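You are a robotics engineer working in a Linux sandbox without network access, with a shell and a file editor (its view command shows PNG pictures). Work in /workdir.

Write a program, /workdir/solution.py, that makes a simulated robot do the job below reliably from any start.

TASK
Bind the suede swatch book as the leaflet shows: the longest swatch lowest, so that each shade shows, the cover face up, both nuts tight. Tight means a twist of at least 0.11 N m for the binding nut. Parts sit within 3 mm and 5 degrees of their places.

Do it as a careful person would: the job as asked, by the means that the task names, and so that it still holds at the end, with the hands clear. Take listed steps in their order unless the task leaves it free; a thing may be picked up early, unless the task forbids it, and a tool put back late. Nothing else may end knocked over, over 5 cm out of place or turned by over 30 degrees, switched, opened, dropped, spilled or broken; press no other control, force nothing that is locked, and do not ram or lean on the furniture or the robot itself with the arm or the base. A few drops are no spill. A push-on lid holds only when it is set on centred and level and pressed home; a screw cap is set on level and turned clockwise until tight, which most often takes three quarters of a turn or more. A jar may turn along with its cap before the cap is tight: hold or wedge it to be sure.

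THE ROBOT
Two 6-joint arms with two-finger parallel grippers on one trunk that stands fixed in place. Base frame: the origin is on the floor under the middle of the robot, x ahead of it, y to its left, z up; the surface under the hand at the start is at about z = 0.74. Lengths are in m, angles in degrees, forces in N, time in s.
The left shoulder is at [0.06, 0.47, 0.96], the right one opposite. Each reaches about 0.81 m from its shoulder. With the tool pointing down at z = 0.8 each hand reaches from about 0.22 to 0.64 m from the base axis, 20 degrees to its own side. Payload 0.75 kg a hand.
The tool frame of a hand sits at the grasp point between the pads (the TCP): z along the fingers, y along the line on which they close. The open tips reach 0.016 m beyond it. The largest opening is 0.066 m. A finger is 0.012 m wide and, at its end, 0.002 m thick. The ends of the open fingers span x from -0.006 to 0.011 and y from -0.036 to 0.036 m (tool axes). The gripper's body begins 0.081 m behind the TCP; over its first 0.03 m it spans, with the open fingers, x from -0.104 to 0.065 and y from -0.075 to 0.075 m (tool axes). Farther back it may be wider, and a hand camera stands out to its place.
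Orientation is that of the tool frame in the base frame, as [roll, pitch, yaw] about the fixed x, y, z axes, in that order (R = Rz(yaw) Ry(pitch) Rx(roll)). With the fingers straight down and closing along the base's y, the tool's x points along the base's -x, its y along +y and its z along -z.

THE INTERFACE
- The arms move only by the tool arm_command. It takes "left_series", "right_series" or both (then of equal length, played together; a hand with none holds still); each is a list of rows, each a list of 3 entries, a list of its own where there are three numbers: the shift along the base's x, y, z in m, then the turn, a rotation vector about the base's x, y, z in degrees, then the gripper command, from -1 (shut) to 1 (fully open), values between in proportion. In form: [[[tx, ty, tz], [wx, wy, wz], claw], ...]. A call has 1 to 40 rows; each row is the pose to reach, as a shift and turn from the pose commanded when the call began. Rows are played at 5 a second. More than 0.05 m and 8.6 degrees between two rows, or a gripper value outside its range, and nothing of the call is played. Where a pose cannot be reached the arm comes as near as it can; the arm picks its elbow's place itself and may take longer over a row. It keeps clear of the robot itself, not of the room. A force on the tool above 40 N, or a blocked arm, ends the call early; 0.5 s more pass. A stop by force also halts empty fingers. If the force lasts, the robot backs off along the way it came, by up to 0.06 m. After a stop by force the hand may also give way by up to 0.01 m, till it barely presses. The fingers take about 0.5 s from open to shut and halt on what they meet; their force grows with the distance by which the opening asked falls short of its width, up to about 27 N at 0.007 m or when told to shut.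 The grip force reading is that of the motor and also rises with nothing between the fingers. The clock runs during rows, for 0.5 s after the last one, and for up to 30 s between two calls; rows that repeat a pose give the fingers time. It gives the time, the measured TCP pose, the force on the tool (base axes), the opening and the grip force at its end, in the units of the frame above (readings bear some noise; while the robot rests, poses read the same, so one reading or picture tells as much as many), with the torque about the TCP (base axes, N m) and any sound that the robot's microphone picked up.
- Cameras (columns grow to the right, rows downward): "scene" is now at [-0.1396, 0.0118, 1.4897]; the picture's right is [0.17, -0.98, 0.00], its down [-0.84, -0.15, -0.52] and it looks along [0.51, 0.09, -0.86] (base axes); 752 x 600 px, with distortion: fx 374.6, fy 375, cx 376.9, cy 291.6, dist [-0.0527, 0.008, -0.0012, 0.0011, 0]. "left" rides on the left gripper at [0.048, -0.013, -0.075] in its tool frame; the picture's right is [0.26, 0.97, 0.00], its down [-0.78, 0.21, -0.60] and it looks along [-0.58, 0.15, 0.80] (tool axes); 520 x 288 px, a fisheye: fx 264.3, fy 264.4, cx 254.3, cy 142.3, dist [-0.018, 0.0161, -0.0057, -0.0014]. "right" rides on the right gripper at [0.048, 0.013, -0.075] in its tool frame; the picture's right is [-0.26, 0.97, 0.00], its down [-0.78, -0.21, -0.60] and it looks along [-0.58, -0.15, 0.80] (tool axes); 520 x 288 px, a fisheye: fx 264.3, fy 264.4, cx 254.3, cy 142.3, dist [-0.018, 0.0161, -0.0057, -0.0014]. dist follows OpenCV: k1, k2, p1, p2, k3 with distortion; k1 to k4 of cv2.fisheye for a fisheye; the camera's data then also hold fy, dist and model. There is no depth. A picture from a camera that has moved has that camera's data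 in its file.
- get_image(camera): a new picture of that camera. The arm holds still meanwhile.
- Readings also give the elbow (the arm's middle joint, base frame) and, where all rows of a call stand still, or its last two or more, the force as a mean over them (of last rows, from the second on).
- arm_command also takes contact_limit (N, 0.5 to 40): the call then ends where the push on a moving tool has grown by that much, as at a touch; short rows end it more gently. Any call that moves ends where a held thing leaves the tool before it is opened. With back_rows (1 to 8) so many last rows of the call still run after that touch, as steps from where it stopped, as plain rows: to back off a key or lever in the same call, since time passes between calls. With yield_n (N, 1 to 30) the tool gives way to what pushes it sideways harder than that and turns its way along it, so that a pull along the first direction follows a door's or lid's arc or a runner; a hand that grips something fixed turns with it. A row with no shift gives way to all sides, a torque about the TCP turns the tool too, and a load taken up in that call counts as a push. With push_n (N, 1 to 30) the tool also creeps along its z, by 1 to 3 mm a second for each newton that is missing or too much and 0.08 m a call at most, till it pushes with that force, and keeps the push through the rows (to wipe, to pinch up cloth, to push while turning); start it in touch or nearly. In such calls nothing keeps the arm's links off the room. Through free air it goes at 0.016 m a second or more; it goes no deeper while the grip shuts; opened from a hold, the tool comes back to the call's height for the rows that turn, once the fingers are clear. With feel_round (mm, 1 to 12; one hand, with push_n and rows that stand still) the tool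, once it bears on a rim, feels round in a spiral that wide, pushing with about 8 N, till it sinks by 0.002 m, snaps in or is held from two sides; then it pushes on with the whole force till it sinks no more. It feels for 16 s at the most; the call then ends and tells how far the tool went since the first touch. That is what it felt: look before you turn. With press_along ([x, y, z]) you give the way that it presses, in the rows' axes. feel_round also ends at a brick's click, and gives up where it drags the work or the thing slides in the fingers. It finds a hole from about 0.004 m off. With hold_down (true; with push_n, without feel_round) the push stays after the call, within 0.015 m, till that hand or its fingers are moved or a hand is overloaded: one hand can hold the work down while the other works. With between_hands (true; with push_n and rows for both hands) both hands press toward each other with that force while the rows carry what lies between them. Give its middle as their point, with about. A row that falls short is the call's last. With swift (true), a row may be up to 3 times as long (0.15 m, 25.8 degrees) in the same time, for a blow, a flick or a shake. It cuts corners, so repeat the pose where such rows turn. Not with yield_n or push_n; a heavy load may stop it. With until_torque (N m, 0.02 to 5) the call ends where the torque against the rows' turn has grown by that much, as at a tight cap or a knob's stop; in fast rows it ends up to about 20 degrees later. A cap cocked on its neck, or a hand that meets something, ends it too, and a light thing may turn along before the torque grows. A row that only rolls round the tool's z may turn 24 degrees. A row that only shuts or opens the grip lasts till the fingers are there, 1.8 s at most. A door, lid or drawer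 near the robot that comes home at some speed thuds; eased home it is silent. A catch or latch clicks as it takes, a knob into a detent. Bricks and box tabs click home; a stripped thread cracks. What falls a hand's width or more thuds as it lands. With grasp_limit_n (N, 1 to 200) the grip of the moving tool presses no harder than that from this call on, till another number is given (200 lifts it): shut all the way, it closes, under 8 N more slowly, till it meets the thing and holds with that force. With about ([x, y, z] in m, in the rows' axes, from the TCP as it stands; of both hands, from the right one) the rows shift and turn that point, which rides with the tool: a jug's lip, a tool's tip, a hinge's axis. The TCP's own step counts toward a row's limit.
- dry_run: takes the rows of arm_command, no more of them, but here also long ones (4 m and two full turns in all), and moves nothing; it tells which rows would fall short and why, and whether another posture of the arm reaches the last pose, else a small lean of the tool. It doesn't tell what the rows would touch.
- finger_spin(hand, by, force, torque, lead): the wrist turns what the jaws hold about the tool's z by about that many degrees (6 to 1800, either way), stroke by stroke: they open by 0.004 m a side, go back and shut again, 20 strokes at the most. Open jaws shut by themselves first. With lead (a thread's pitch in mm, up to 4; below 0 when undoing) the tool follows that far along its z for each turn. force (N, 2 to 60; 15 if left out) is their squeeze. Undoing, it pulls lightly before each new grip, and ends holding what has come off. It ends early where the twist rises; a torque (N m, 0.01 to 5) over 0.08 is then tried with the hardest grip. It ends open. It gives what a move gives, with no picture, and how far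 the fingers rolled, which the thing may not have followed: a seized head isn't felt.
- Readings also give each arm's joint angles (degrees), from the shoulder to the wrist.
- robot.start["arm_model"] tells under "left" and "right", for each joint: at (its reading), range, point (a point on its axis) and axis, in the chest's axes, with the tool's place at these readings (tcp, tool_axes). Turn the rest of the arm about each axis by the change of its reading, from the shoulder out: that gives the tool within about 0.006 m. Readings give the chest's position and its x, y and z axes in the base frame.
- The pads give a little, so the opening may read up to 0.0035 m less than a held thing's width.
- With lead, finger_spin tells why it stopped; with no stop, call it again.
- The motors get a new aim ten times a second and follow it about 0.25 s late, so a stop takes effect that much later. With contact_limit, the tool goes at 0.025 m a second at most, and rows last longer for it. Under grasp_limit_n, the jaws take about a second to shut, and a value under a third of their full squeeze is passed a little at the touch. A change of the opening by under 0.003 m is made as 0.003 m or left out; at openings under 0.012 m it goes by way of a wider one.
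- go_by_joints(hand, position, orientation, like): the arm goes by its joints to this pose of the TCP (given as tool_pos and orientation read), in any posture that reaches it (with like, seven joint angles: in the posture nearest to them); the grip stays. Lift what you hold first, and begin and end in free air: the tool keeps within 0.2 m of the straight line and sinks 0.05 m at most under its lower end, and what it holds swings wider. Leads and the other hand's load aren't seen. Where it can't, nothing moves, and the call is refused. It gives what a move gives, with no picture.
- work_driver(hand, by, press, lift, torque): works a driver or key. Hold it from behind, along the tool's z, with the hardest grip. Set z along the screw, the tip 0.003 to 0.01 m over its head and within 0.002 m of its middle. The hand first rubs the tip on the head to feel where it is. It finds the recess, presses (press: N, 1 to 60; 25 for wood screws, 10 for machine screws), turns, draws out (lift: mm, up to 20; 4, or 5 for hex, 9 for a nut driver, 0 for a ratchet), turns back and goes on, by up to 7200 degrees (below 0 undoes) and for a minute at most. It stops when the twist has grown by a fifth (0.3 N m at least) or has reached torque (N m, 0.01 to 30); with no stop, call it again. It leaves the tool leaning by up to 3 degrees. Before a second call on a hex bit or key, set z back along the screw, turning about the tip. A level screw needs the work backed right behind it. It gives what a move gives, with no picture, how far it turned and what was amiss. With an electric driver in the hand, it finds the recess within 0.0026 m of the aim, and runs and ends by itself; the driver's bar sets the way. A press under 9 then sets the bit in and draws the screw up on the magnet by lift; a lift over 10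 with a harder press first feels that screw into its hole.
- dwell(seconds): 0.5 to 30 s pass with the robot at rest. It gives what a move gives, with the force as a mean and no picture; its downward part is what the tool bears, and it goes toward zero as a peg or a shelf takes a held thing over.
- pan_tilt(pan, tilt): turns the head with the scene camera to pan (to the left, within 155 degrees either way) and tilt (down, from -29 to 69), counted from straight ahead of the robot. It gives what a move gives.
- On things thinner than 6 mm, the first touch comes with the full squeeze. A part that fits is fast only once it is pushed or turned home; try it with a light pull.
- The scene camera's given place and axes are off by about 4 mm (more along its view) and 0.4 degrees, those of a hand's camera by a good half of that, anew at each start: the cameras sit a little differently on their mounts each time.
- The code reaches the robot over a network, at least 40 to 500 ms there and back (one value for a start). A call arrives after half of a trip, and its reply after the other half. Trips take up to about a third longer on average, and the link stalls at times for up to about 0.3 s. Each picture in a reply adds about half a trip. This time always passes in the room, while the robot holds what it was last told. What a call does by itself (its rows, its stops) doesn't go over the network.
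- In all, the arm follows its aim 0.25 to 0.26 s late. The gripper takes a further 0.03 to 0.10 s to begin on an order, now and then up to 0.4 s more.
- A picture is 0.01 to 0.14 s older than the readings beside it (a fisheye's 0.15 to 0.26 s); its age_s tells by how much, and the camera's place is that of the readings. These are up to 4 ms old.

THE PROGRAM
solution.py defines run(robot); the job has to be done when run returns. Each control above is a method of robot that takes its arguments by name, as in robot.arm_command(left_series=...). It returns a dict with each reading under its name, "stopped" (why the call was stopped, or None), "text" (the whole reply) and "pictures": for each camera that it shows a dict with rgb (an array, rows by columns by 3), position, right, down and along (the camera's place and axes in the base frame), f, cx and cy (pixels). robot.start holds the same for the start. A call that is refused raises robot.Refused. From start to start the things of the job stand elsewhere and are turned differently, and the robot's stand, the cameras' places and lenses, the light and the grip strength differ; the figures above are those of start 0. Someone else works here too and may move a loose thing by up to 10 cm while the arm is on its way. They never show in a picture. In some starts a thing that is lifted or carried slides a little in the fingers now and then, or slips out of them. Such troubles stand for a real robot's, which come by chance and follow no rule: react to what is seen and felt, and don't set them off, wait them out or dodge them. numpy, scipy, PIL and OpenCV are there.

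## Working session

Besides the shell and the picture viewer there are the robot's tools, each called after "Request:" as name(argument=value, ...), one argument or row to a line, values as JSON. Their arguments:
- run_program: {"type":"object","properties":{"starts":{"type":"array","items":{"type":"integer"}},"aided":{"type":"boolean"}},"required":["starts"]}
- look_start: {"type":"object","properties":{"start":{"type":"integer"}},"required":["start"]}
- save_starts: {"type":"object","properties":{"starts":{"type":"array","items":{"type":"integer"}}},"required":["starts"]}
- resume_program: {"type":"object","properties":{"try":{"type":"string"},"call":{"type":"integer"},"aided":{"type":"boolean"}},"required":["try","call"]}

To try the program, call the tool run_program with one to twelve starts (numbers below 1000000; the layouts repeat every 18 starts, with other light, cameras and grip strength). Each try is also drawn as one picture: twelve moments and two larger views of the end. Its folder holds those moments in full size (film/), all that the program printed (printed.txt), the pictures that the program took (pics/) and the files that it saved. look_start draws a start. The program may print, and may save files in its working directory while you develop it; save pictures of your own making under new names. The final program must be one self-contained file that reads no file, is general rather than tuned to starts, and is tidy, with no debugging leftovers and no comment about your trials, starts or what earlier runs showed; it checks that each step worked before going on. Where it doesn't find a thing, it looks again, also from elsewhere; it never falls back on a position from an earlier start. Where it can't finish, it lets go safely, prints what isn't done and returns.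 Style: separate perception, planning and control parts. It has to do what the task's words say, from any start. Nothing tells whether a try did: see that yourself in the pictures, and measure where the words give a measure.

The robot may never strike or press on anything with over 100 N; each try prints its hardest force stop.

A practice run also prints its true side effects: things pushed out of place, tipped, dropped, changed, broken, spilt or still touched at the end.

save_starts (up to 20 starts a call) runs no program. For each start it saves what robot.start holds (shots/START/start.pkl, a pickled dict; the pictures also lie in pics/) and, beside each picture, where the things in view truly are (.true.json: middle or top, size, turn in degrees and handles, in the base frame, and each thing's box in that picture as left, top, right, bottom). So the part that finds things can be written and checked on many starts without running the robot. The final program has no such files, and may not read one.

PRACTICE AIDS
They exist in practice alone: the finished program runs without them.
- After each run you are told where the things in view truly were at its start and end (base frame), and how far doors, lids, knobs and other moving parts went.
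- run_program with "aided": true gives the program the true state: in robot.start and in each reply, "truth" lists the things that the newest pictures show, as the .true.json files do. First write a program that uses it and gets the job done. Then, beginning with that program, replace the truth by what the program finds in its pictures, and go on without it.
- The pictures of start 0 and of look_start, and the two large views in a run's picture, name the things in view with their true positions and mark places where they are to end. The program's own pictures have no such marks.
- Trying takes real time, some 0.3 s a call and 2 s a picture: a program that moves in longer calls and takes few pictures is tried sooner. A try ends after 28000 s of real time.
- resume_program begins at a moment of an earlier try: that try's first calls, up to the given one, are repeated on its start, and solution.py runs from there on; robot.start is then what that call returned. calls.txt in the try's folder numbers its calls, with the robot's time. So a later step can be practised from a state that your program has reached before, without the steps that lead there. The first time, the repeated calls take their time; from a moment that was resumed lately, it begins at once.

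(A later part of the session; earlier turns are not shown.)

View /tmp/a.png

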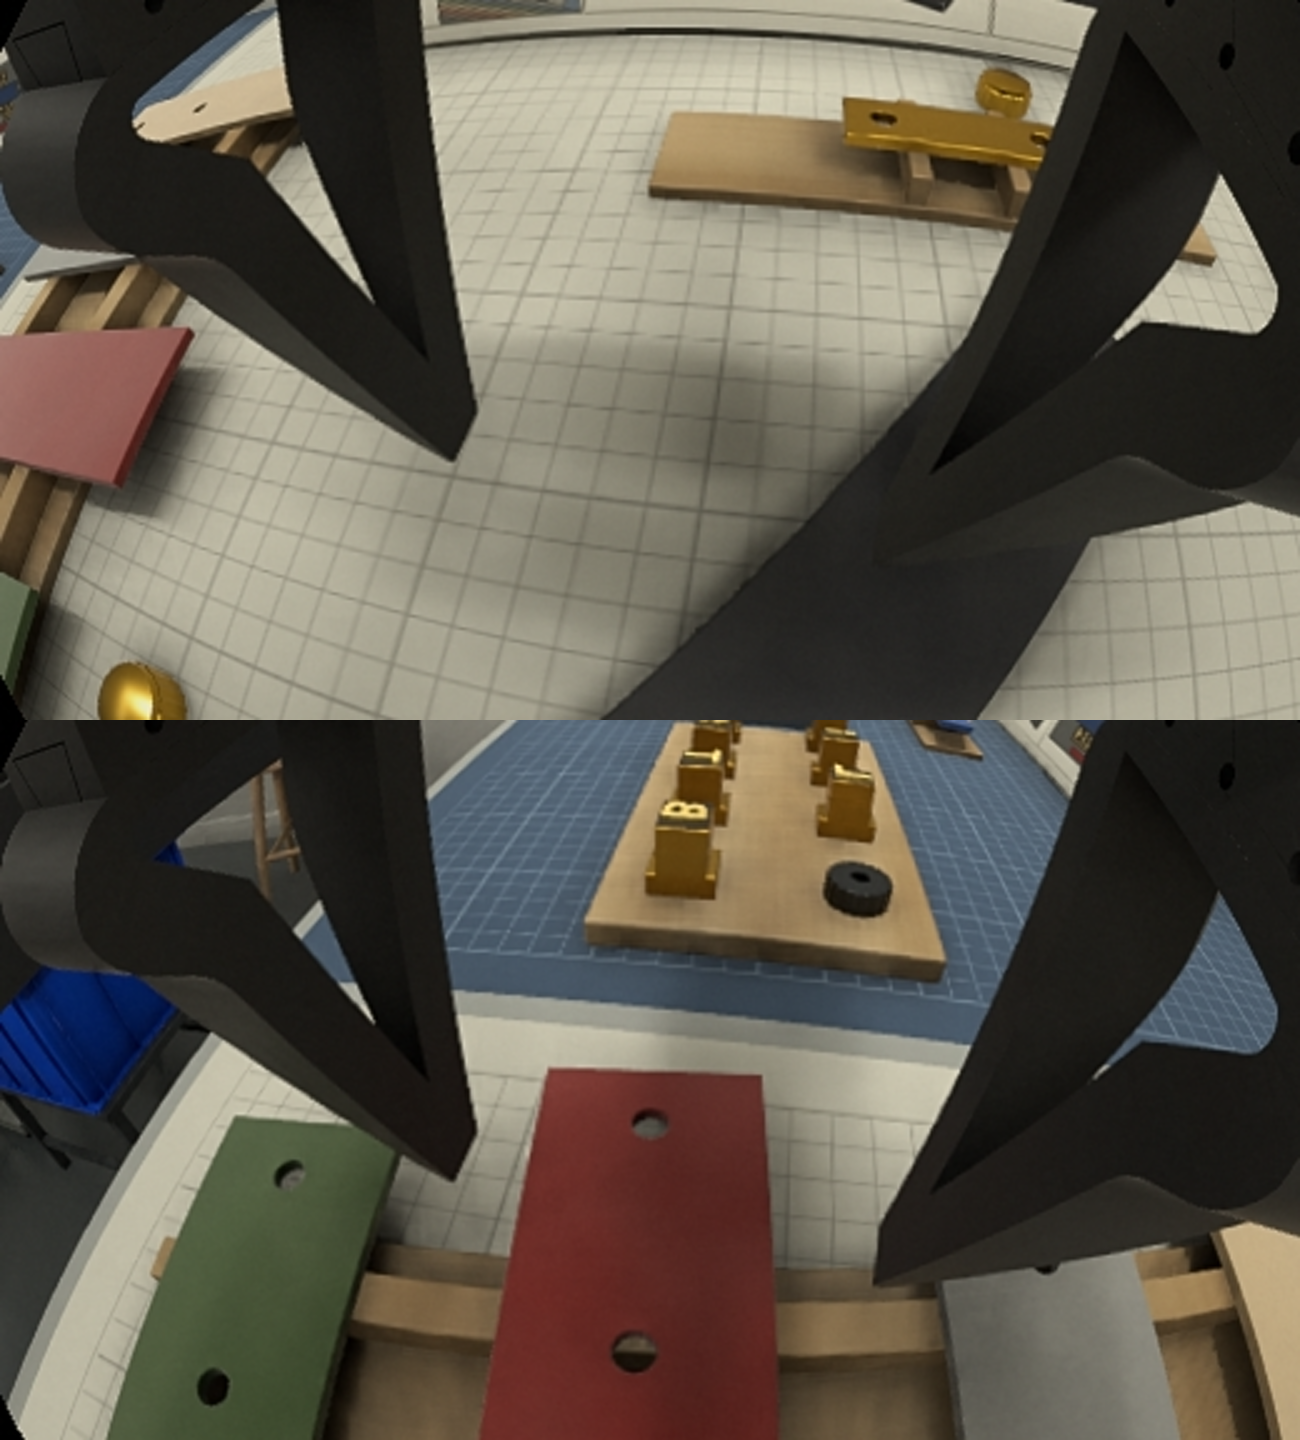

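```bash
cd /workdir/dev; cat > cam.py <<'EOF'
import numpy as np, cv2
from scipy.spatial.transform import Rotation as Rot

def rotvec(w): return cv2.Rodrigues(np.asarray(w, float))[0]
class Lens:
    def __init__(self, pic):
        self.f = np.array([pic['f'], pic.get('fy', pic['f'])]); self.c = np.array([pic['cx'], pic['cy']])
        self.k = np.asarray(pic['dist'], float); self.fisheye = pic['model'] == 'fisheye'
    def _bend(self, t):
        k, s = self.k, t*t
        return t*(1+s*(k[0]+s*(k[1]+s*(k[2]+s*k[3]))))
    def pixels(self, P):
        P = np.asarray(P, float)
        if self.fisheye:
            r = np.hypot(P[...,0], P[...,1])+1e-12
            t = np.minimum(np.arctan2(r, P[...,2]), 1.45)
            return P[...,:2]*(self._bend(t)/r)[...,None]*self.f+self.c
        q = P[...,:2]/np.maximum(P[...,2:], 1e-6)
        return self._distort(q)*self.f+self.c
    def _distort(self, q):
        k = self.k; x, y = q[...,0], q[...,1]; s = np.minimum(x*x+y*y, 3.)
        g = 1+s*(k[0]+s*(k[1]+s*k[4]))
        return np.stack([x*g+2*k[2]*x*y+k[3]*(s+2*x*x), y*g+k[2]*(s+2*y*y)+2*k[3]*x*y], -1)
    def rays(self, uv):
        d = (np.asarray(uv, float)-self.c)/self.f
        if self.fisheye:
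            td = np.hypot(d[...,0], d[...,1])+1e-12; t = td.copy()
            for _ in range(6): t = t+td-self._bend(t)
            return np.concatenate([d*(np.sin(t)/td)[...,None], np.cos(t)[...,None]], -1)
        q = d.copy()
        for _ in range(10): q = q+d-self._distort(q)
        P = np.concatenate([q, np.ones(q.shape[:-1]+(1,))], -1)
        return P/np.linalg.norm(P, axis=-1, keepdims=True)

def pic_pose(pic):
    R = np.stack([pic['right'], pic['down'], pic['along']], 1).astype(float)
    u, _, vt = np.linalg.svd(R)
    return u@vt, np.array(pic['position'], float)

def ridges(rgb):
    g = rgb.astype(np.float32).mean(2)
    lg = np.log(cv2.GaussianBlur(g, (0,0), 0.9)+4)
    gx = cv2.Sobel(lg, cv2.CV_32F, 1, 0, ksize=1)/2; gy = cv2.Sobel(lg, cv2.CV_32F, 0, 1, ksize=1)/2
    xx = cv2.Sobel(lg, cv2.CV_32F, 2, 0, ksize=1); yy = cv2.Sobel(lg, cv2.CV_32F, 0, 2, ksize=1)
    xy = cv2.Sobel(lg, cv2.CV_32F, 1, 1, ksize=3)/4
    root = np.hypot((xx-yy)/2, xy); big = (xx+yy)/2+root; small = (xx+yy)/2-root
    ang = 0.5*np.arctan2(2*xy, xx-yy); nx, ny = np.cos(ang), np.sin(ang)
    t = -(gx*nx+gy*ny)/np.maximum(big, 1e-6)
    sm = cv2.GaussianBlur(rgb, (0,0), 1.2).astype(np.float32)
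    k = np.ones((7,7), np.uint8)
    lo, hi = cv2.erode(lg, k), cv2.dilate(lg, k)
    sat = (sm.max(2)-sm.min(2))/(sm.max(2)+1)
    ok = (big > 0.006) & (np.abs(small) < 0.4*big) & (np.abs(t*nx) < 0.55) & (np.abs(t*ny) < 0.55) & (hi-lo < 0.42) & (lo > np.log(52)) & (cv2.dilate(sat, k) < 0.3)
    ok[:3] = ok[-3:] = False; ok[:,:3] = ok[:,-3:] = False
    c2 = cv2.GaussianBlur((big*np.cos(2*ang)*(big>0)).astype(np.float32),(0,0),1.0); s2 = cv2.GaussianBlur((big*np.sin(2*ang)*(big>0)).astype(np.float32),(0,0),1.0)
    v, u = np.nonzero(ok)
    a = 0.5*np.arctan2(s2[v,u], c2[v,u])
    return np.stack([u+(t*nx)[v,u], v+(t*ny)[v,u]], 1), np.stack([np.cos(a), np.sin(a)], 1), big[v,u]

def grid_pose(pic, R0, p0, z0=0.74, pitch=0.01, dbg=None):
    lens = Lens(pic)
    uv, nrm, st = ridges(pic['rgb'])
    ray = lens.rays(uv)
    keep = (ray@R0.T)[:,2] < -0.35
    uv, nrm, st, ray = uv[keep], nrm[keep], st[keep], ray[keep]
    if len(uv) < 150: return None
    tan = lens.rays(uv+0.5*nrm[:,::-1]*[1,-1])-ray
    N = np.cross(ray, tan); N /= np.linalg.norm(N, axis=1, keepdims=True)
    R = R0.copy(); idx = np.arange(len(uv))
    for s in (0.2,0.15,0.1,0.1,0.07,0.07,0.05,0.05,0.04,0.04):
        n = N@R.T
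        fam = np.argmin(np.abs(n[:,:2]), 1)
        r = n[idx, fam]; J = np.cross(n, np.eye(3)[fam])
        w = np.minimum(st, 0.025)/0.025/(1+(r/s)**2)**2
        R = rotvec(-np.linalg.solve((J*w[:,None]).T@J+1e-1*np.eye(3), (J*w[:,None]).T@r))@R
    d = ray@R.T; ax = 1-fam
    good = (np.abs(r) < 0.15) & (d[:,2] < -0.45)
    q = d[idx, ax]/-d[:,2]
    h0 = p0[2]-z0
    hs = h0*np.exp(np.arange(-0.3, 0.3, 0.003))
    wq = good*d[:,2]**4*np.minimum(st,0.03)
    Z = np.stack([np.exp(2j*np.pi*np.outer(hs, q[(ax==a)&good])/pitch)@wq[(ax==a)&good] for a in (0,1)], 1)
    i = np.argmax(np.abs(Z).sum(1)); h = hs[i]
    p = np.array([0,0,z0+h])
    for a in (0,1):
        ph = -np.angle(Z[i,a])/(2*np.pi)*pitch
        p[a] = ph+np.round((p0[a]-ph)/pitch)*pitch
    E = np.eye(3)[ax]
    for it, s in enumerate((2.5,2,1.5,1,1,0.7,0.5,0.5,0.4,0.4)):
        d = ray@R.T; q = d[idx,ax]/-d[:,2]; h = p[2]-z0
        x = p[ax]+h*q; e = x-np.round(x/pitch)*pitch
        G = h*(E+np.eye(3)[2]*q[:,None])/-d[:,2:]
        scale = lens.f[0]/np.linalg.norm(G, axis=1)
        J = np.concatenate([np.cross(d, G), E+np.eye(3)[2]*q[:,None]], 1)*scale[:,None]
        res = e*scale
        w = (np.abs(r) < 0.2)*(d[:,2] < -0.35)*(scale*pitch > 6)*np.minimum(st,0.025)/0.025/(1+(res/s)**2)**2
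        H = (J*w[:,None]).T@J
        dx = -np.linalg.solve(H+1e-3*np.eye(6), (J*w[:,None]).T@res)
        R = rotvec(dx[:3])@R; p = p+dx[3:]
    inl = (w > 0) & (np.abs(res) < 0.7)
    line = np.round(x/pitch).astype(int)
    maj = []
    for a in (0,1):
        m = inl & (ax==a)
        maj.append([np.mean(st[m&(line%5==k)]) if (m&(line%5==k)).sum() > 5 else 0 for k in range(5)])
    if dbg is not None: dbg.update(uv=uv, inl=inl, ax=ax, res=res, line=line, st=st)
    return dict(R=R, p=p, n=(int((inl&(ax==0)).sum()), int((inl&(ax==1)).sum())), frac=inl.sum()/max(1,(w>0).sum()), rms=np.sqrt(np.mean(res[inl]**2)), maj=np.array(maj), sd=np.sqrt(np.diag(np.linalg.inv(H+1e-3*np.eye(6))))*0.5)
EOF
cat > t1.py <<'EOF'
from cam import *
import pickle,time
np.set_printoptions(precision=2,suppress=True,linewidth=200)
log=pickle.load(open('../runs/003_start0/log.pkl','rb'))
ims=[]
for name,r in log[10:]:
    pic=r['pictures']['left']; R0,p0=pic_pose(pic); dbg={}
    t=time.time(); g=grid_pose(pic,R0,p0,dbg=dbg)
    print(name,g['n'],'%.2f %.2f'%(g['frac'],g['rms']),'dp',(g['p']-p0)*1000,'dR',Rot.from_matrix(g['R']@R0.T).as_rotvec(degrees=True),'sd',g['sd']*1000,'%.2f'%(time.time()-t)); print('     ',(g['maj']*1000).round().ravel())
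    im=pic['rgb'][:,:,::-1].copy()
    for (u,v),i,a in zip(dbg['uv'],dbg['inl'],dbg['ax']): im[int(round(v)),int(round(u))]=((0,255,0) if a else (255,0,0)) if i else (0,0,255)
    ims.append(im[::-1,::-1])
cv2.imwrite('/tmp/a.png',np.vstack([np.hstack(ims[i*3:i*3+3]) for i in range(3)]))
EOF
python3 t1.py
```

```text
board (2365, 2360) 0.95 0.25 dp [-12.59   5.59  -3.48] dR [ 4.8  -0.59 -4.94] sd [0.34 0.39 0.14 0.08 0.09 0.05] 0.13
      [55. 35. 35. 31. 38. 27. 26. 46. 27. 26.]
board (2831, 2839) 0.93 0.27 dp [-3.61  5.39 -3.2 ] dR [ 4.58 -0.36 -5.49] sd [0.19 0.21 0.11 0.03 0.03 0.02] 0.09
      [45. 66. 42. 45. 38. 32. 30. 54. 31. 29.]
board (2893, 2909) 0.93 0.28 dp [-4.09  5.23 -2.74] dR [ 4.58 -0.38 -5.59] sd [0.16 0.2  0.11 0.02 0.03 0.02] 0.08
      [49. 68. 39. 47. 39. 34. 30. 55. 33. 32.]
plate (2481, 2435) 0.91 0.25 dp [-4.73  3.16 -3.04] dR [ 4.97 -0.21 -4.33] sd [0.16 0.23 0.11 0.03 0.02 0.02] 0.08
      [46. 68. 44. 50. 43. 33. 29. 54. 32. 31.]
plate (2465, 2325) 0.93 0.26 dp [-5.43  3.24 -2.55] dR [ 5.02 -0.31 -4.31] sd [0.15 0.23 0.11 0.03 0.02 0.02] 0.08
      [47. 71. 44. 72. 43. 34. 29. 57. 31. 31.]
nut (871, 1414) 0.59 0.35 dp [-2.16  2.85  0.68] dR [ 5.54  1.57 -6.54] sd [0.45 0.43 0.19 0.05 0.06 0.05] 0.06
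      [48. 58. 40. 48. 39. 33. 34. 48. 27. 27.]
rack (719, 1136) 0.73 0.25 dp [-2.45  4.05 -0.43] dR [ 3.99  2.13 -6.15] sd [0.51 0.57 0.18 0.1  0.11 0.07] 0.06
      [37. 62. 37. 42. 31. 27. 24. 47. 42. 24.]
rack (289, 584) 0.42 0.35 dp [-2.74  1.57 12.34] dR [ 6.92  2.84 -6.62] sd [0.64 0.78 0.33 0.11 0.15 0.05] 0.05
      [30. 66. 39. 40. 28. 26. 26. 51. 27. 28.]
rack (606, 465) 0.47 0.36 dp [-3.92  0.04 -3.71] dR [ 4.02  0.92 -6.6 ] sd [0.99 0.9  0.44 0.19 0.16 0.13] 0.05
      [28. 28. 54. 26. 34. 30. 28. 49. 39. 32.]
rack (225, 452) 0.45 0.34 dp [ -3.33  -4.96 -14.57] dR [10.68  1.72 -7.13] sd [0.7  0.85 0.78 0.16 0.12 0.11] 0.04
      [36. 36. 64. 35. 35. 35. 25.  0. 48. 34.]
```

View /tmp/a.png

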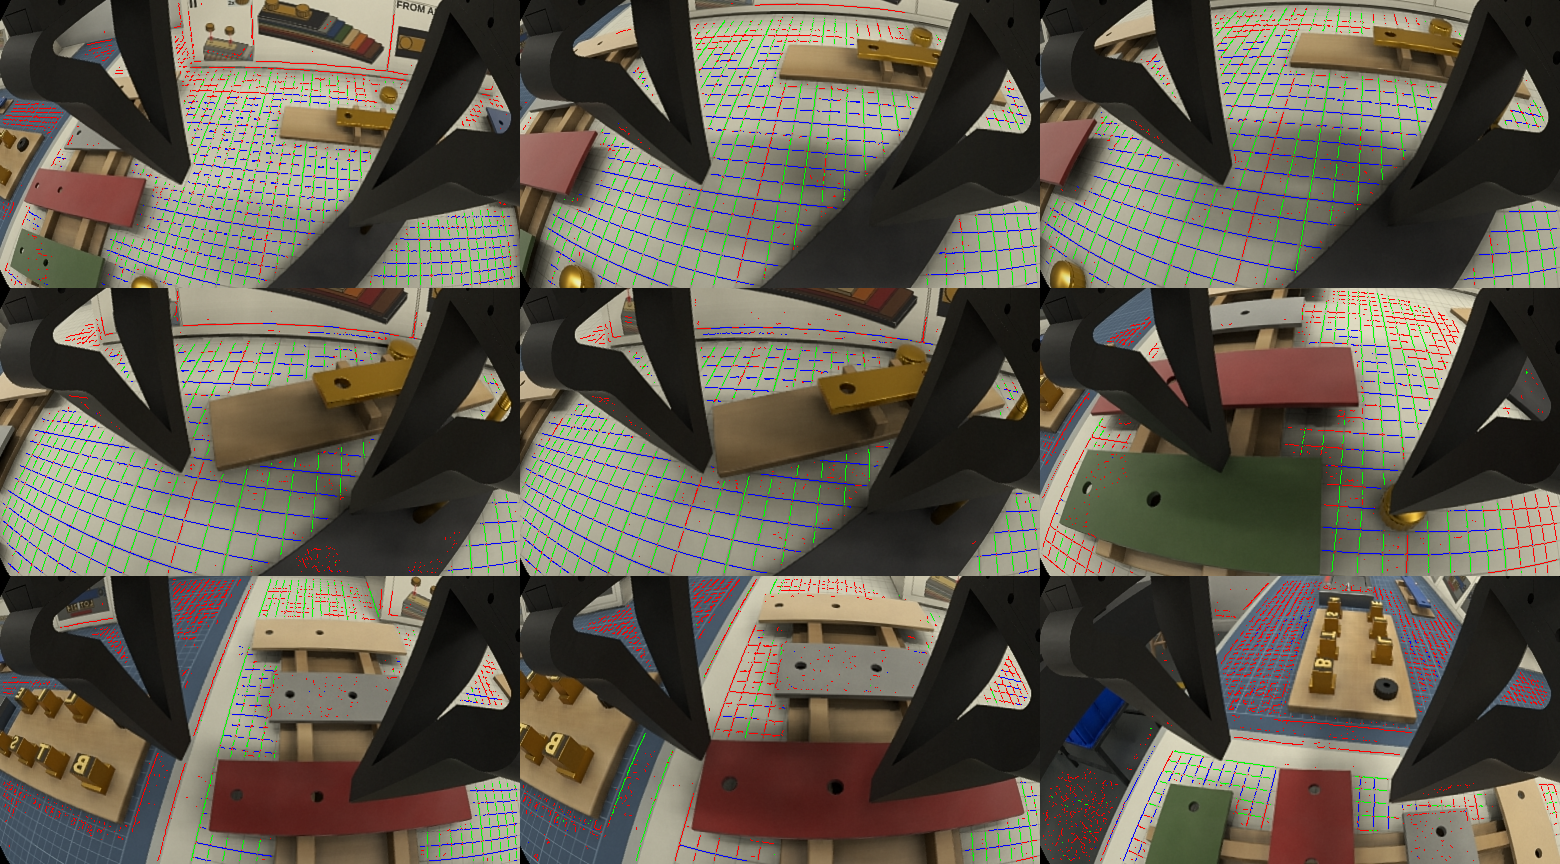

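```bash
cd /workdir; cat > dev/base.py <<'EOF'
import numpy as np, cv2, pickle, time
from scipy.spatial.transform import Rotation as Rot

def rpy(o): return Rot.from_euler('xyz', o, degrees=True).as_matrix()
def Rz(a): return Rot.from_euler('z', a, degrees=True).as_matrix()
def Ry(a): return Rot.from_euler('y', a, degrees=True).as_matrix()
def Rx(a): return Rot.from_euler('x', a, degrees=True).as_matrix()
DOWN = np.diag([-1., 1., -1.])
LOG=[]
class Arm:
    def __init__(s, robot, side):
        s.robot, s.side = robot, side
        s.last = robot.start; s.g = 1.
    @property
    def p(s): return np.array(s.last[s.side+'_tool_pos'])
    @property
    def R(s): return rpy(s.last[s.side+'_orientation'])
    def rows(s, rows, **kw):
        rows=[[list(map(float,a)),list(map(float,b)),float(c)] for a,b,c in rows]
        s.last = s.robot.arm_command(**{s.side+'_series': rows}, **kw)
        LOG.append(('cmd',s.side,rows,kw,s.last))
        if s.last['stopped']: print('STOP',s.last['stopped'])
        return s.last
    def shift(s, d, w=(0,0,0), step=0.04, ang=8, hold=1, **kw):
        d,w=np.array(d,float),np.array(w,float)
        n = int(max(1, np.ceil(np.linalg.norm(d)/step), np.ceil(np.linalg.norm(w)/ang)))
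        rows = [[d*(i+1)/n, w*(i+1)/n, s.g] for i in range(n)]
        return s.rows(rows+[rows[-1]]*hold, **kw)
    def move(s, p, R, **kw):
        return s.shift(np.array(p)-s.p, Rot.from_matrix(R @ s.R.T).as_rotvec(degrees=True), **kw)
    def snap(s,name=''):
        r=s.robot.get_image(camera=s.side); LOG.append(('pic',s.side,name,r['pictures'][s.side],s.last)); return r['pictures'][s.side]
EOF
cat dev/base.py > solution.py; cat >> solution.py <<'EOF'
def run(robot):
    L, R = Arm(robot,'left'), Arm(robot,'right')
    LOG.append(('start',robot.start))
    yc=[t for t in robot.start['truth'] if t['name']=='back board'][0]['centre'][1]
    L.move([0.25,0.50,1.05],DOWN); R.move([0.25,-0.40,1.05],DOWN)
    robot.pan_tilt(pan=8,tilt=55)
    LOG.append(('scene',robot.get_image(camera='scene')))
    print(robot.dry_run(right_series=[[[0.3,0.5,-0.2],[0,0,0],1],[[0.3,0.7,-0.2],[0,0,0],1],[[0.1,0.4,-0.2],[0,0,170],1]]))
    rng=np.random.default_rng(1)
    for A,sg in ((L,1),(R,-1)):
        A.move([0.38,yc+0.03*sg,0.92],DOWN); A.snap('pose')
        for yaw in (0,0,0,45,90,90,130,90,45,0,-45,-90,-90,-130,-90,-45,0,0):
            A.move([0.40+rng.uniform(-.07,.06),yc+0.03*sg+rng.uniform(-.07,.07),rng.uniform(.84,.9)],Rx(rng.uniform(-8,8))@Ry(rng.uniform(-8,8))@Rz(yaw)@DOWN); A.snap('pose')
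        A.move([0.38,yc,0.85],DOWN); A.snap('step0')
        for ax in range(3):
            for d in [2]*3+[-2]*5:
                A.shift(np.eye(3)[ax]*d/1000); A.snap('step')
        for d in [1]*3+[-1]*4:
            A.shift([0,0,0],[0,0,d]); A.snap('step')
        A.move([0.25,0.45*sg,1.05],DOWN)
    pickle.dump(LOG,open('log.pkl','wb'))
EOF
```

```text
(no output)
```

Request:
run_program(
  starts=[1,3,7],
  aided=true,
)

```text
start 1: the program ran to its end; ended at 234 s after 211 calls; force stops 0; side effects: none; picture: runs/004_start1/film.png
truly, at the start (base frame, m): back board middle [0.446, 0.062, 0.763], turned 76.0 degrees; brown swatch middle [0.466, -0.187, 0.758], turned -89.0 degrees; red swatch middle [0.379, 0.259, 0.758], turned -95.0 degrees; orange swatch middle [0.316, -0.19, 0.758], turned -89.0 degrees; beige swatch middle [0.528, 0.246, 0.758], turned -95.0 degrees; green swatch middle [0.304, 0.266, 0.758], turned -95.0 degrees; blue swatch middle [0.541, -0.186, 0.758], turned -89.0 degrees; grey swatch middle [0.454, 0.253, 0.758], turned -95.0 degrees; front cover middle [0.391, -0.189, 0.758], turned -89.0 degrees; binding plate middle [0.528, 0.016, 0.757], turned -88.0 degrees; binding nut middle [0.301, -0.067, 0.746], turned -86.0 degrees; binding nut middle [0.327, 0.046, 0.746], turned -24.0 degrees; swatch rack middle [0.428, -0.188, 0.748], turned -89.0 degrees; swatch rack middle [0.416, 0.256, 0.748], turned -95.0 degrees; plate rest middle [0.528, 0.016, 0.747], turned -88.0 degrees; swatch book leaflet middle [0.67, 0.042, 0.885], turned -93.0 degrees
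truly, at the end (base frame, m): back board middle [0.446, 0.062, 0.763], turned 76.0 degrees; brown swatch middle [0.466, -0.187, 0.758], turned -89.0 degrees; red swatch middle [0.379, 0.259, 0.758], turned -95.0 degrees; orange swatch middle [0.316, -0.19, 0.758], turned -89.0 degrees; beige swatch middle [0.528, 0.246, 0.758], turned -95.0 degrees; green swatch middle [0.304, 0.266, 0.758], turned -95.0 degrees; blue swatch middle [0.541, -0.186, 0.758], turned -89.0 degrees; grey swatch middle [0.454, 0.253, 0.758], turned -95.0 degrees; front cover middle [0.391, -0.189, 0.758], turned -89.0 degrees; binding plate middle [0.528, 0.016, 0.757], turned -88.0 degrees; binding nut middle [0.301, -0.067, 0.746], turned -86.0 degrees; binding nut middle [0.327, 0.046, 0.746], turned -24.0 degrees; brass letter middle [0.392, 0.452, 0.763], turned -90.0 degrees; brass type middle [0.392, 0.504, 0.763], turned -90.0 degrees; brass type middle [0.392, 0.556, 0.763], turned -90.0 degrees; brass type middle [0.448, 0.504, 0.763], turned -90.0 degrees
 the last pose)', 'right hand would fall short': 'row 1, 2, 3 (row 1: the arm is stretched; short by 0.176 m and 0.0 degrees; another posture of the arm reaches the last pose)', 'truth': [{'name': 'back board', 'centre': [0.446, 0.062, 0.763], 'size': [0.18, 0.045, 0.046], 'yaw': 76.0, 'tilt': 0, 'foot_top_z': [0.74, 0.786]}, {'name': 'brown swatch', 'centre': [0.466, -0.187, 0.758], 'size': [0.176, 0.045, 0.004], 'yaw': -89.0, 'tilt': 0, 'foot_top_z': [0.756, 0.759]}, {'name': 'red swatch', 'centre': [0.379, 0.259, 0.758], 'size': [0.164, 0.045, 0.004], 'yaw': -95.0, 'tilt': 0, 'foot_top_z': [0.756, 0.759]}, {'name': 'orange swatch', 'centre': [0.316, -0.19, 0.758], 'size': [0.152, 0.045, 0.004], 'yaw': -89.0, 'tilt': 0, 'foot_top_z':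 [0.756, 0.759]}, {'name': 'beige swatch', 'centre': [0.528, 0.246, 0.758], 'size': [0.14, 0.045, 0.004], 'yaw': -95.0, 'tilt': 0, 'foot_top_z': [0.756, 0.759]}, {'name': 'green swatch', 'centre': [0.304, 0.266, 0.758], 'size': [0.128, 0.045, 0.004], 'yaw': -95.0, 'tilt': 0, 'foot_top_z': [0.756, 0.759]}, {'name': 'blue swatch', 'centre': [0.541, -0.186, 0.758], 'size': [0.116, 0.045, 0.004], 'yaw': -89.0, 'tilt': 0, 'foot_top_z': [0.756, 0.759]}, {'name': 'grey swatch', 'centre': [0.454, 0.253, 0.758], 'size': [0.104, 0.045, 0.004], 'yaw': -95.0, 'tilt': 0, 'foot_top_z': [0.756, 0.759]}, {'name': 'front cover', 'centre': [0.391, -0.189, 0.758], 'size': [0.092, 0.045, 0.004], 'yaw': -89.0, 'tilt': 0, 'foot_top_z': [0.756, 0.759]}, {'name': 'binding plate', 'centre': [0.528, 0.016, 0.757], 'size': [0.068, 0.02, 0.004], 'yaw': -88.0, 'tilt': 0, 'foot_top_z': [0.755, 0.759]}, {'name': 'binding nut', 'centre': [0.301, -0.067, 0.746], 'size': [0.02, 0.02, 0.012], 'yaw': -86.0, 'tilt': 0, 'foot_top_z': [0.74, 0.752]}, {'name': 'binding nut', 'centre': [0.327, 0.046, 0.746], 'size': [0.02, 0.02, 0.012], 'yaw': -24.0, 'tilt': 0, 'foot_top_z': [0.74, 0.752]}, {'name': 'brass type', 'centre': [0.392, 0.504, 0.763], 'size': [0.016, 0.022, 0.026], 'yaw': -90.0, 'tilt': 0, 'foot_top_z': [0.75, 0.776]}, {'name': 'brass letter', 'centre': [0.392, 0.452, 0.763], 'size': [0.021, 0.022, 0.026], 'yaw': -90.0, 'tilt': 0, 'foot_top_z': [0.75, 0.776]}, {'name': 'brass type', 'centre': [0.392, 0.556, 0.763], 'size': [0.02, 0.022, 0.026], 'yaw': -90.0, 'tilt': 0, 'foot_top_z': [0.75, 0.776]}, {'name': 'brass type', 'centre': [0.392, 0.608, 0.763], 'size': [0.017, 0.022, 0.026], 'yaw': -90.0, 'tilt': 0, 'foot_top_z': [0.75, 0.776]}], 'pictures': {}}

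start 3: the program ran to its end; ended at 176 s after 211 calls; force stops 0; side effects: none; picture: runs/004_start3/film.png
truly, at the start (base frame, m): back board middle [0.382, 0.05, 0.763], turned -90.0 degrees; brown swatch middle [0.477, -0.129, 0.758], turned -85.0 degrees; red swatch middle [0.393, 0.288, 0.758], turned -92.0 degrees; orange swatch middle [0.327, -0.143, 0.758], turned -85.0 degrees; beige swatch middle [0.543, 0.284, 0.758], turned -92.0 degrees; green swatch middle [0.318, 0.29, 0.758], turned -92.0 degrees; blue swatch middle [0.552, -0.122, 0.758], turned -85.0 degrees; grey swatch middle [0.468, 0.286, 0.758], turned -92.0 degrees; front cover middle [0.402, -0.136, 0.758], turned -85.0 degrees; binding plate middle [0.52, 0.091, 0.757], turned -103.0 degrees; binding nut middle [0.396, 0.402, 0.746], turned 162.0 degrees; binding nut middle [0.29, 0.12, 0.746], turned -153.0 degrees; swatch rack middle [0.44, -0.133, 0.748], turned -85.0 degrees; swatch rack middle [0.43, 0.287, 0.748], turned -92.0 degrees; plate rest middle [0.52, 0.091, 0.747], turned -103.0 degrees; swatch book leaflet middle [0.672, 0.062, 0.885], turned -91.0 degrees
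truly, at the end (base frame, m): back board middle [0.382, 0.05, 0.763], turned -90.0 degrees; brown swatch middle [0.477, -0.129, 0.758], turned -85.0 degrees; red swatch middle [0.393, 0.288, 0.758], turned -92.0 degrees; orange swatch middle [0.327, -0.143, 0.758], turned -85.0 degrees; beige swatch middle [0.543, 0.284, 0.758], turned -92.0 degrees; green swatch middle [0.318, 0.29, 0.758], turned -92.0 degrees; blue swatch middle [0.552, -0.122, 0.758], turned -85.0 degrees; grey swatch middle [0.468, 0.286, 0.758], turned -92.0 degrees; front cover middle [0.402, -0.136, 0.758], turned -85.0 degrees; binding plate middle [0.52, 0.091, 0.757], turned -103.0 degrees; binding nut middle [0.396, 0.402, 0.746], turned 162.0 degrees; binding nut middle [0.29, 0.12, 0.746], turned -153.0 degrees; brass letter middle [0.392, 0.502, 0.763], turned -90.0 degrees; brass type middle [0.392, 0.554, 0.763], turned -90.0 degrees; brass type middle [0.392, 0.606, 0.763], turned -90.0 degrees; knurled nut middle [0.448, 0.502, 0.754], turned 90.0 degrees
es the last pose)', 'right hand would fall short': 'row 1, 2, 3 (row 1: the arm is stretched; short by 0.175 m and 0.0 degrees; another posture of the arm reaches the last pose)', 'truth': [{'name': 'back board', 'centre': [0.382, 0.05, 0.763], 'size': [0.18, 0.045, 0.046], 'yaw': -90.0, 'tilt': 0, 'foot_top_z': [0.74, 0.786]}, {'name': 'brown swatch', 'centre': [0.477, -0.129, 0.758], 'size': [0.176, 0.045, 0.004], 'yaw': -85.0, 'tilt': 0, 'foot_top_z': [0.756, 0.759]}, {'name': 'red swatch', 'centre': [0.393, 0.288, 0.758], 'size': [0.164, 0.045, 0.004], 'yaw': -92.0, 'tilt': 0, 'foot_top_z': [0.756, 0.759]}, {'name': 'orange swatch', 'centre': [0.327, -0.143, 0.758], 'size': [0.152, 0.045, 0.004], 'yaw': -85.0, 'tilt': 0, 'foot_top_z':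 [0.756, 0.759]}, {'name': 'beige swatch', 'centre': [0.543, 0.284, 0.758], 'size': [0.14, 0.045, 0.004], 'yaw': -92.0, 'tilt': 0, 'foot_top_z': [0.756, 0.759]}, {'name': 'green swatch', 'centre': [0.318, 0.29, 0.758], 'size': [0.128, 0.045, 0.004], 'yaw': -92.0, 'tilt': 0, 'foot_top_z': [0.756, 0.759]}, {'name': 'blue swatch', 'centre': [0.552, -0.122, 0.758], 'size': [0.116, 0.045, 0.004], 'yaw': -85.0, 'tilt': 0, 'foot_top_z': [0.756, 0.759]}, {'name': 'grey swatch', 'centre': [0.468, 0.286, 0.758], 'size': [0.104, 0.045, 0.004], 'yaw': -92.0, 'tilt': 0, 'foot_top_z': [0.756, 0.759]}, {'name': 'front cover', 'centre': [0.402, -0.136, 0.758], 'size': [0.092, 0.045, 0.004], 'yaw': -85.0, 'tilt': 0, 'foot_top_z': [0.756, 0.759]}, {'name': 'binding plate', 'centre': [0.52, 0.091, 0.757], 'size': [0.068, 0.02, 0.004], 'yaw': -103.0, 'tilt': 0, 'foot_top_z': [0.755, 0.759]}, {'name': 'binding nut', 'centre': [0.396, 0.402, 0.746], 'size': [0.02, 0.02, 0.012], 'yaw': 162.0, 'tilt': 0, 'foot_top_z': [0.74, 0.752]}, {'name': 'binding nut', 'centre': [0.29, 0.12, 0.746], 'size': [0.02, 0.02, 0.012], 'yaw': -153.0, 'tilt': 0, 'foot_top_z': [0.74, 0.752]}, {'name': 'brass letter', 'centre': [0.392, 0.502, 0.763], 'size': [0.021, 0.022, 0.026], 'yaw': -90.0, 'tilt': 0, 'foot_top_z': [0.75, 0.776]}, {'name': 'brass type', 'centre': [0.392, 0.554, 0.763], 'size': [0.016, 0.022, 0.026], 'yaw': -90.0, 'tilt': 0, 'foot_top_z': [0.75, 0.776]}, {'name': 'brass type', 'centre': [0.392, 0.606, 0.763], 'size': [0.02, 0.022, 0.026], 'yaw': -90.0, 'tilt': 0, 'foot_top_z': [0.75, 0.776]}, {'name': 'brass type', 'centre': [0.448, 0.554, 0.763], 'size': [0.015, 0.022, 0.026], 'yaw': -90.0, 'tilt': 0, 'foot_top_z': [0.75, 0.776]}], 'pictures': {}}

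start 7: the program ran to its end; ended at 140 s after 211 calls; force stops 0; side effects: none; picture: runs/004_start7/film.png
truly, at the start (base frame, m): back board middle [0.418, 0.112, 0.763], turned -50.0 degrees; brown swatch middle [0.452, -0.14, 0.758], turned -90.0 degrees; red swatch middle [0.403, 0.37, 0.758], turned -93.0 degrees; orange swatch middle [0.302, -0.142, 0.758], turned -90.0 degrees; beige swatch middle [0.553, 0.363, 0.758], turned -93.0 degrees; green swatch middle [0.328, 0.373, 0.758], turned -93.0 degrees; blue swatch middle [0.527, -0.14, 0.758], turned -90.0 degrees; grey swatch middle [0.478, 0.366, 0.758], turned -93.0 degrees; front cover middle [0.377, -0.141, 0.758], turned -90.0 degrees; binding plate middle [0.53, 0.12, 0.757], turned -90.0 degrees; binding nut middle [0.58, 0.15, 0.746], turned -22.0 degrees; binding nut middle [0.309, 0.186, 0.746], turned 36.0 degrees; swatch rack middle [0.414, -0.141, 0.748], turned -90.0 degrees; plate rest middle [0.53, 0.12, 0.747], turned -90.0 degrees; swatch rack middle [0.44, 0.368, 0.748], turned -93.0 degrees; swatch book leaflet middle [0.679, 0.12, 0.885], turned -90.0 degrees
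truly, at the end (base frame, m): back board middle [0.418, 0.112, 0.763], turned -50.0 degrees; brown swatch middle [0.452, -0.14, 0.758], turned -90.0 degrees; red swatch middle [0.403, 0.37, 0.758], turned -93.0 degrees; orange swatch middle [0.302, -0.142, 0.758], turned -90.0 degrees; beige swatch middle [0.553, 0.363, 0.758], turned -93.0 degrees; green swatch middle [0.328, 0.373, 0.758], turned -93.0 degrees; blue swatch middle [0.527, -0.14, 0.758], turned -90.0 degrees; grey swatch middle [0.478, 0.366, 0.758], turned -93.0 degrees; front cover middle [0.377, -0.141, 0.758], turned -90.0 degrees; binding plate middle [0.53, 0.12, 0.757], turned -90.0 degrees; binding nut middle [0.58, 0.15, 0.746], turned -22.0 degrees; binding nut middle [0.309, 0.186, 0.746], turned 36.0 degrees; brass letter middle [0.392, 0.552, 0.763], turned -90.0 degrees; brass type middle [0.392, 0.604, 0.763], turned -90.0 degrees; swatch rack middle [0.44, 0.368, 0.748], turned -93.0 degrees; knurled nut middle [0.448, 0.552, 0.754], turned 90.0 degrees
reaches the last pose)', 'right hand would fall short': 'row 1, 2, 3 (row 1: the arm is stretched; short by 0.176 m and 0.0 degrees; another posture of the arm reaches the last pose)', 'truth': [{'name': 'back board', 'centre': [0.418, 0.112, 0.763], 'size': [0.18, 0.045, 0.046], 'yaw': -50.0, 'tilt': 0, 'foot_top_z': [0.74, 0.786]}, {'name': 'brown swatch', 'centre': [0.452, -0.14, 0.758], 'size': [0.176, 0.045, 0.004], 'yaw': -90.0, 'tilt': 0, 'foot_top_z': [0.756, 0.759]}, {'name': 'red swatch', 'centre': [0.403, 0.37, 0.758], 'size': [0.164, 0.045, 0.004], 'yaw': -93.0, 'tilt': 0, 'foot_top_z': [0.756, 0.759]}, {'name': 'orange swatch', 'centre': [0.302, -0.142, 0.758], 'size': [0.152, 0.045, 0.004], 'yaw': -90.0, 'tilt': 0, 'foot_top_z':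 [0.756, 0.759]}, {'name': 'beige swatch', 'centre': [0.553, 0.363, 0.758], 'size': [0.14, 0.045, 0.004], 'yaw': -93.0, 'tilt': 0, 'foot_top_z': [0.756, 0.759]}, {'name': 'green swatch', 'centre': [0.328, 0.373, 0.758], 'size': [0.128, 0.045, 0.004], 'yaw': -93.0, 'tilt': 0, 'foot_top_z': [0.756, 0.759]}, {'name': 'blue swatch', 'centre': [0.527, -0.14, 0.758], 'size': [0.116, 0.045, 0.004], 'yaw': -90.0, 'tilt': 0, 'foot_top_z': [0.756, 0.759]}, {'name': 'grey swatch', 'centre': [0.478, 0.366, 0.758], 'size': [0.104, 0.045, 0.004], 'yaw': -93.0, 'tilt': 0, 'foot_top_z': [0.756, 0.759]}, {'name': 'front cover', 'centre': [0.377, -0.141, 0.758], 'size': [0.092, 0.045, 0.004], 'yaw': -90.0, 'tilt': 0, 'foot_top_z': [0.756, 0.759]}, {'name': 'binding plate', 'centre': [0.53, 0.12, 0.757], 'size': [0.068, 0.02, 0.004], 'yaw': -90.0, 'tilt': 0, 'foot_top_z': [0.755, 0.759]}, {'name': 'binding nut', 'centre': [0.58, 0.15, 0.746], 'size': [0.02, 0.02, 0.012], 'yaw': -22.0, 'tilt': 0, 'foot_top_z': [0.74, 0.752]}, {'name': 'binding nut', 'centre': [0.309, 0.186, 0.746], 'size': [0.02, 0.02, 0.012], 'yaw': 36.0, 'tilt': 0, 'foot_top_z': [0.74, 0.752]}, {'name': 'brass letter', 'centre': [0.392, 0.552, 0.763], 'size': [0.021, 0.022, 0.026], 'yaw': -90.0, 'tilt': 0, 'foot_top_z': [0.75, 0.776]}, {'name': 'brass type', 'centre': [0.392, 0.604, 0.763], 'size': [0.016, 0.022, 0.026], 'yaw': -90.0, 'tilt': 0, 'foot_top_z': [0.75, 0.776]}, {'name': 'brass type', 'centre': [0.392, 0.656, 0.763], 'size': [0.02, 0.022, 0.026], 'yaw': -90.0, 'tilt': 0, 'foot_top_z': [0.75, 0.776]}, {'name': 'knurled nut', 'centre': [0.448, 0.552, 0.754], 'size': [0.022, 0.022, 0.009], 'yaw': 90.0, 'tilt': 0, 'foot_top_z': [0.75, 0.759]}], 'pictures': {}}
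```

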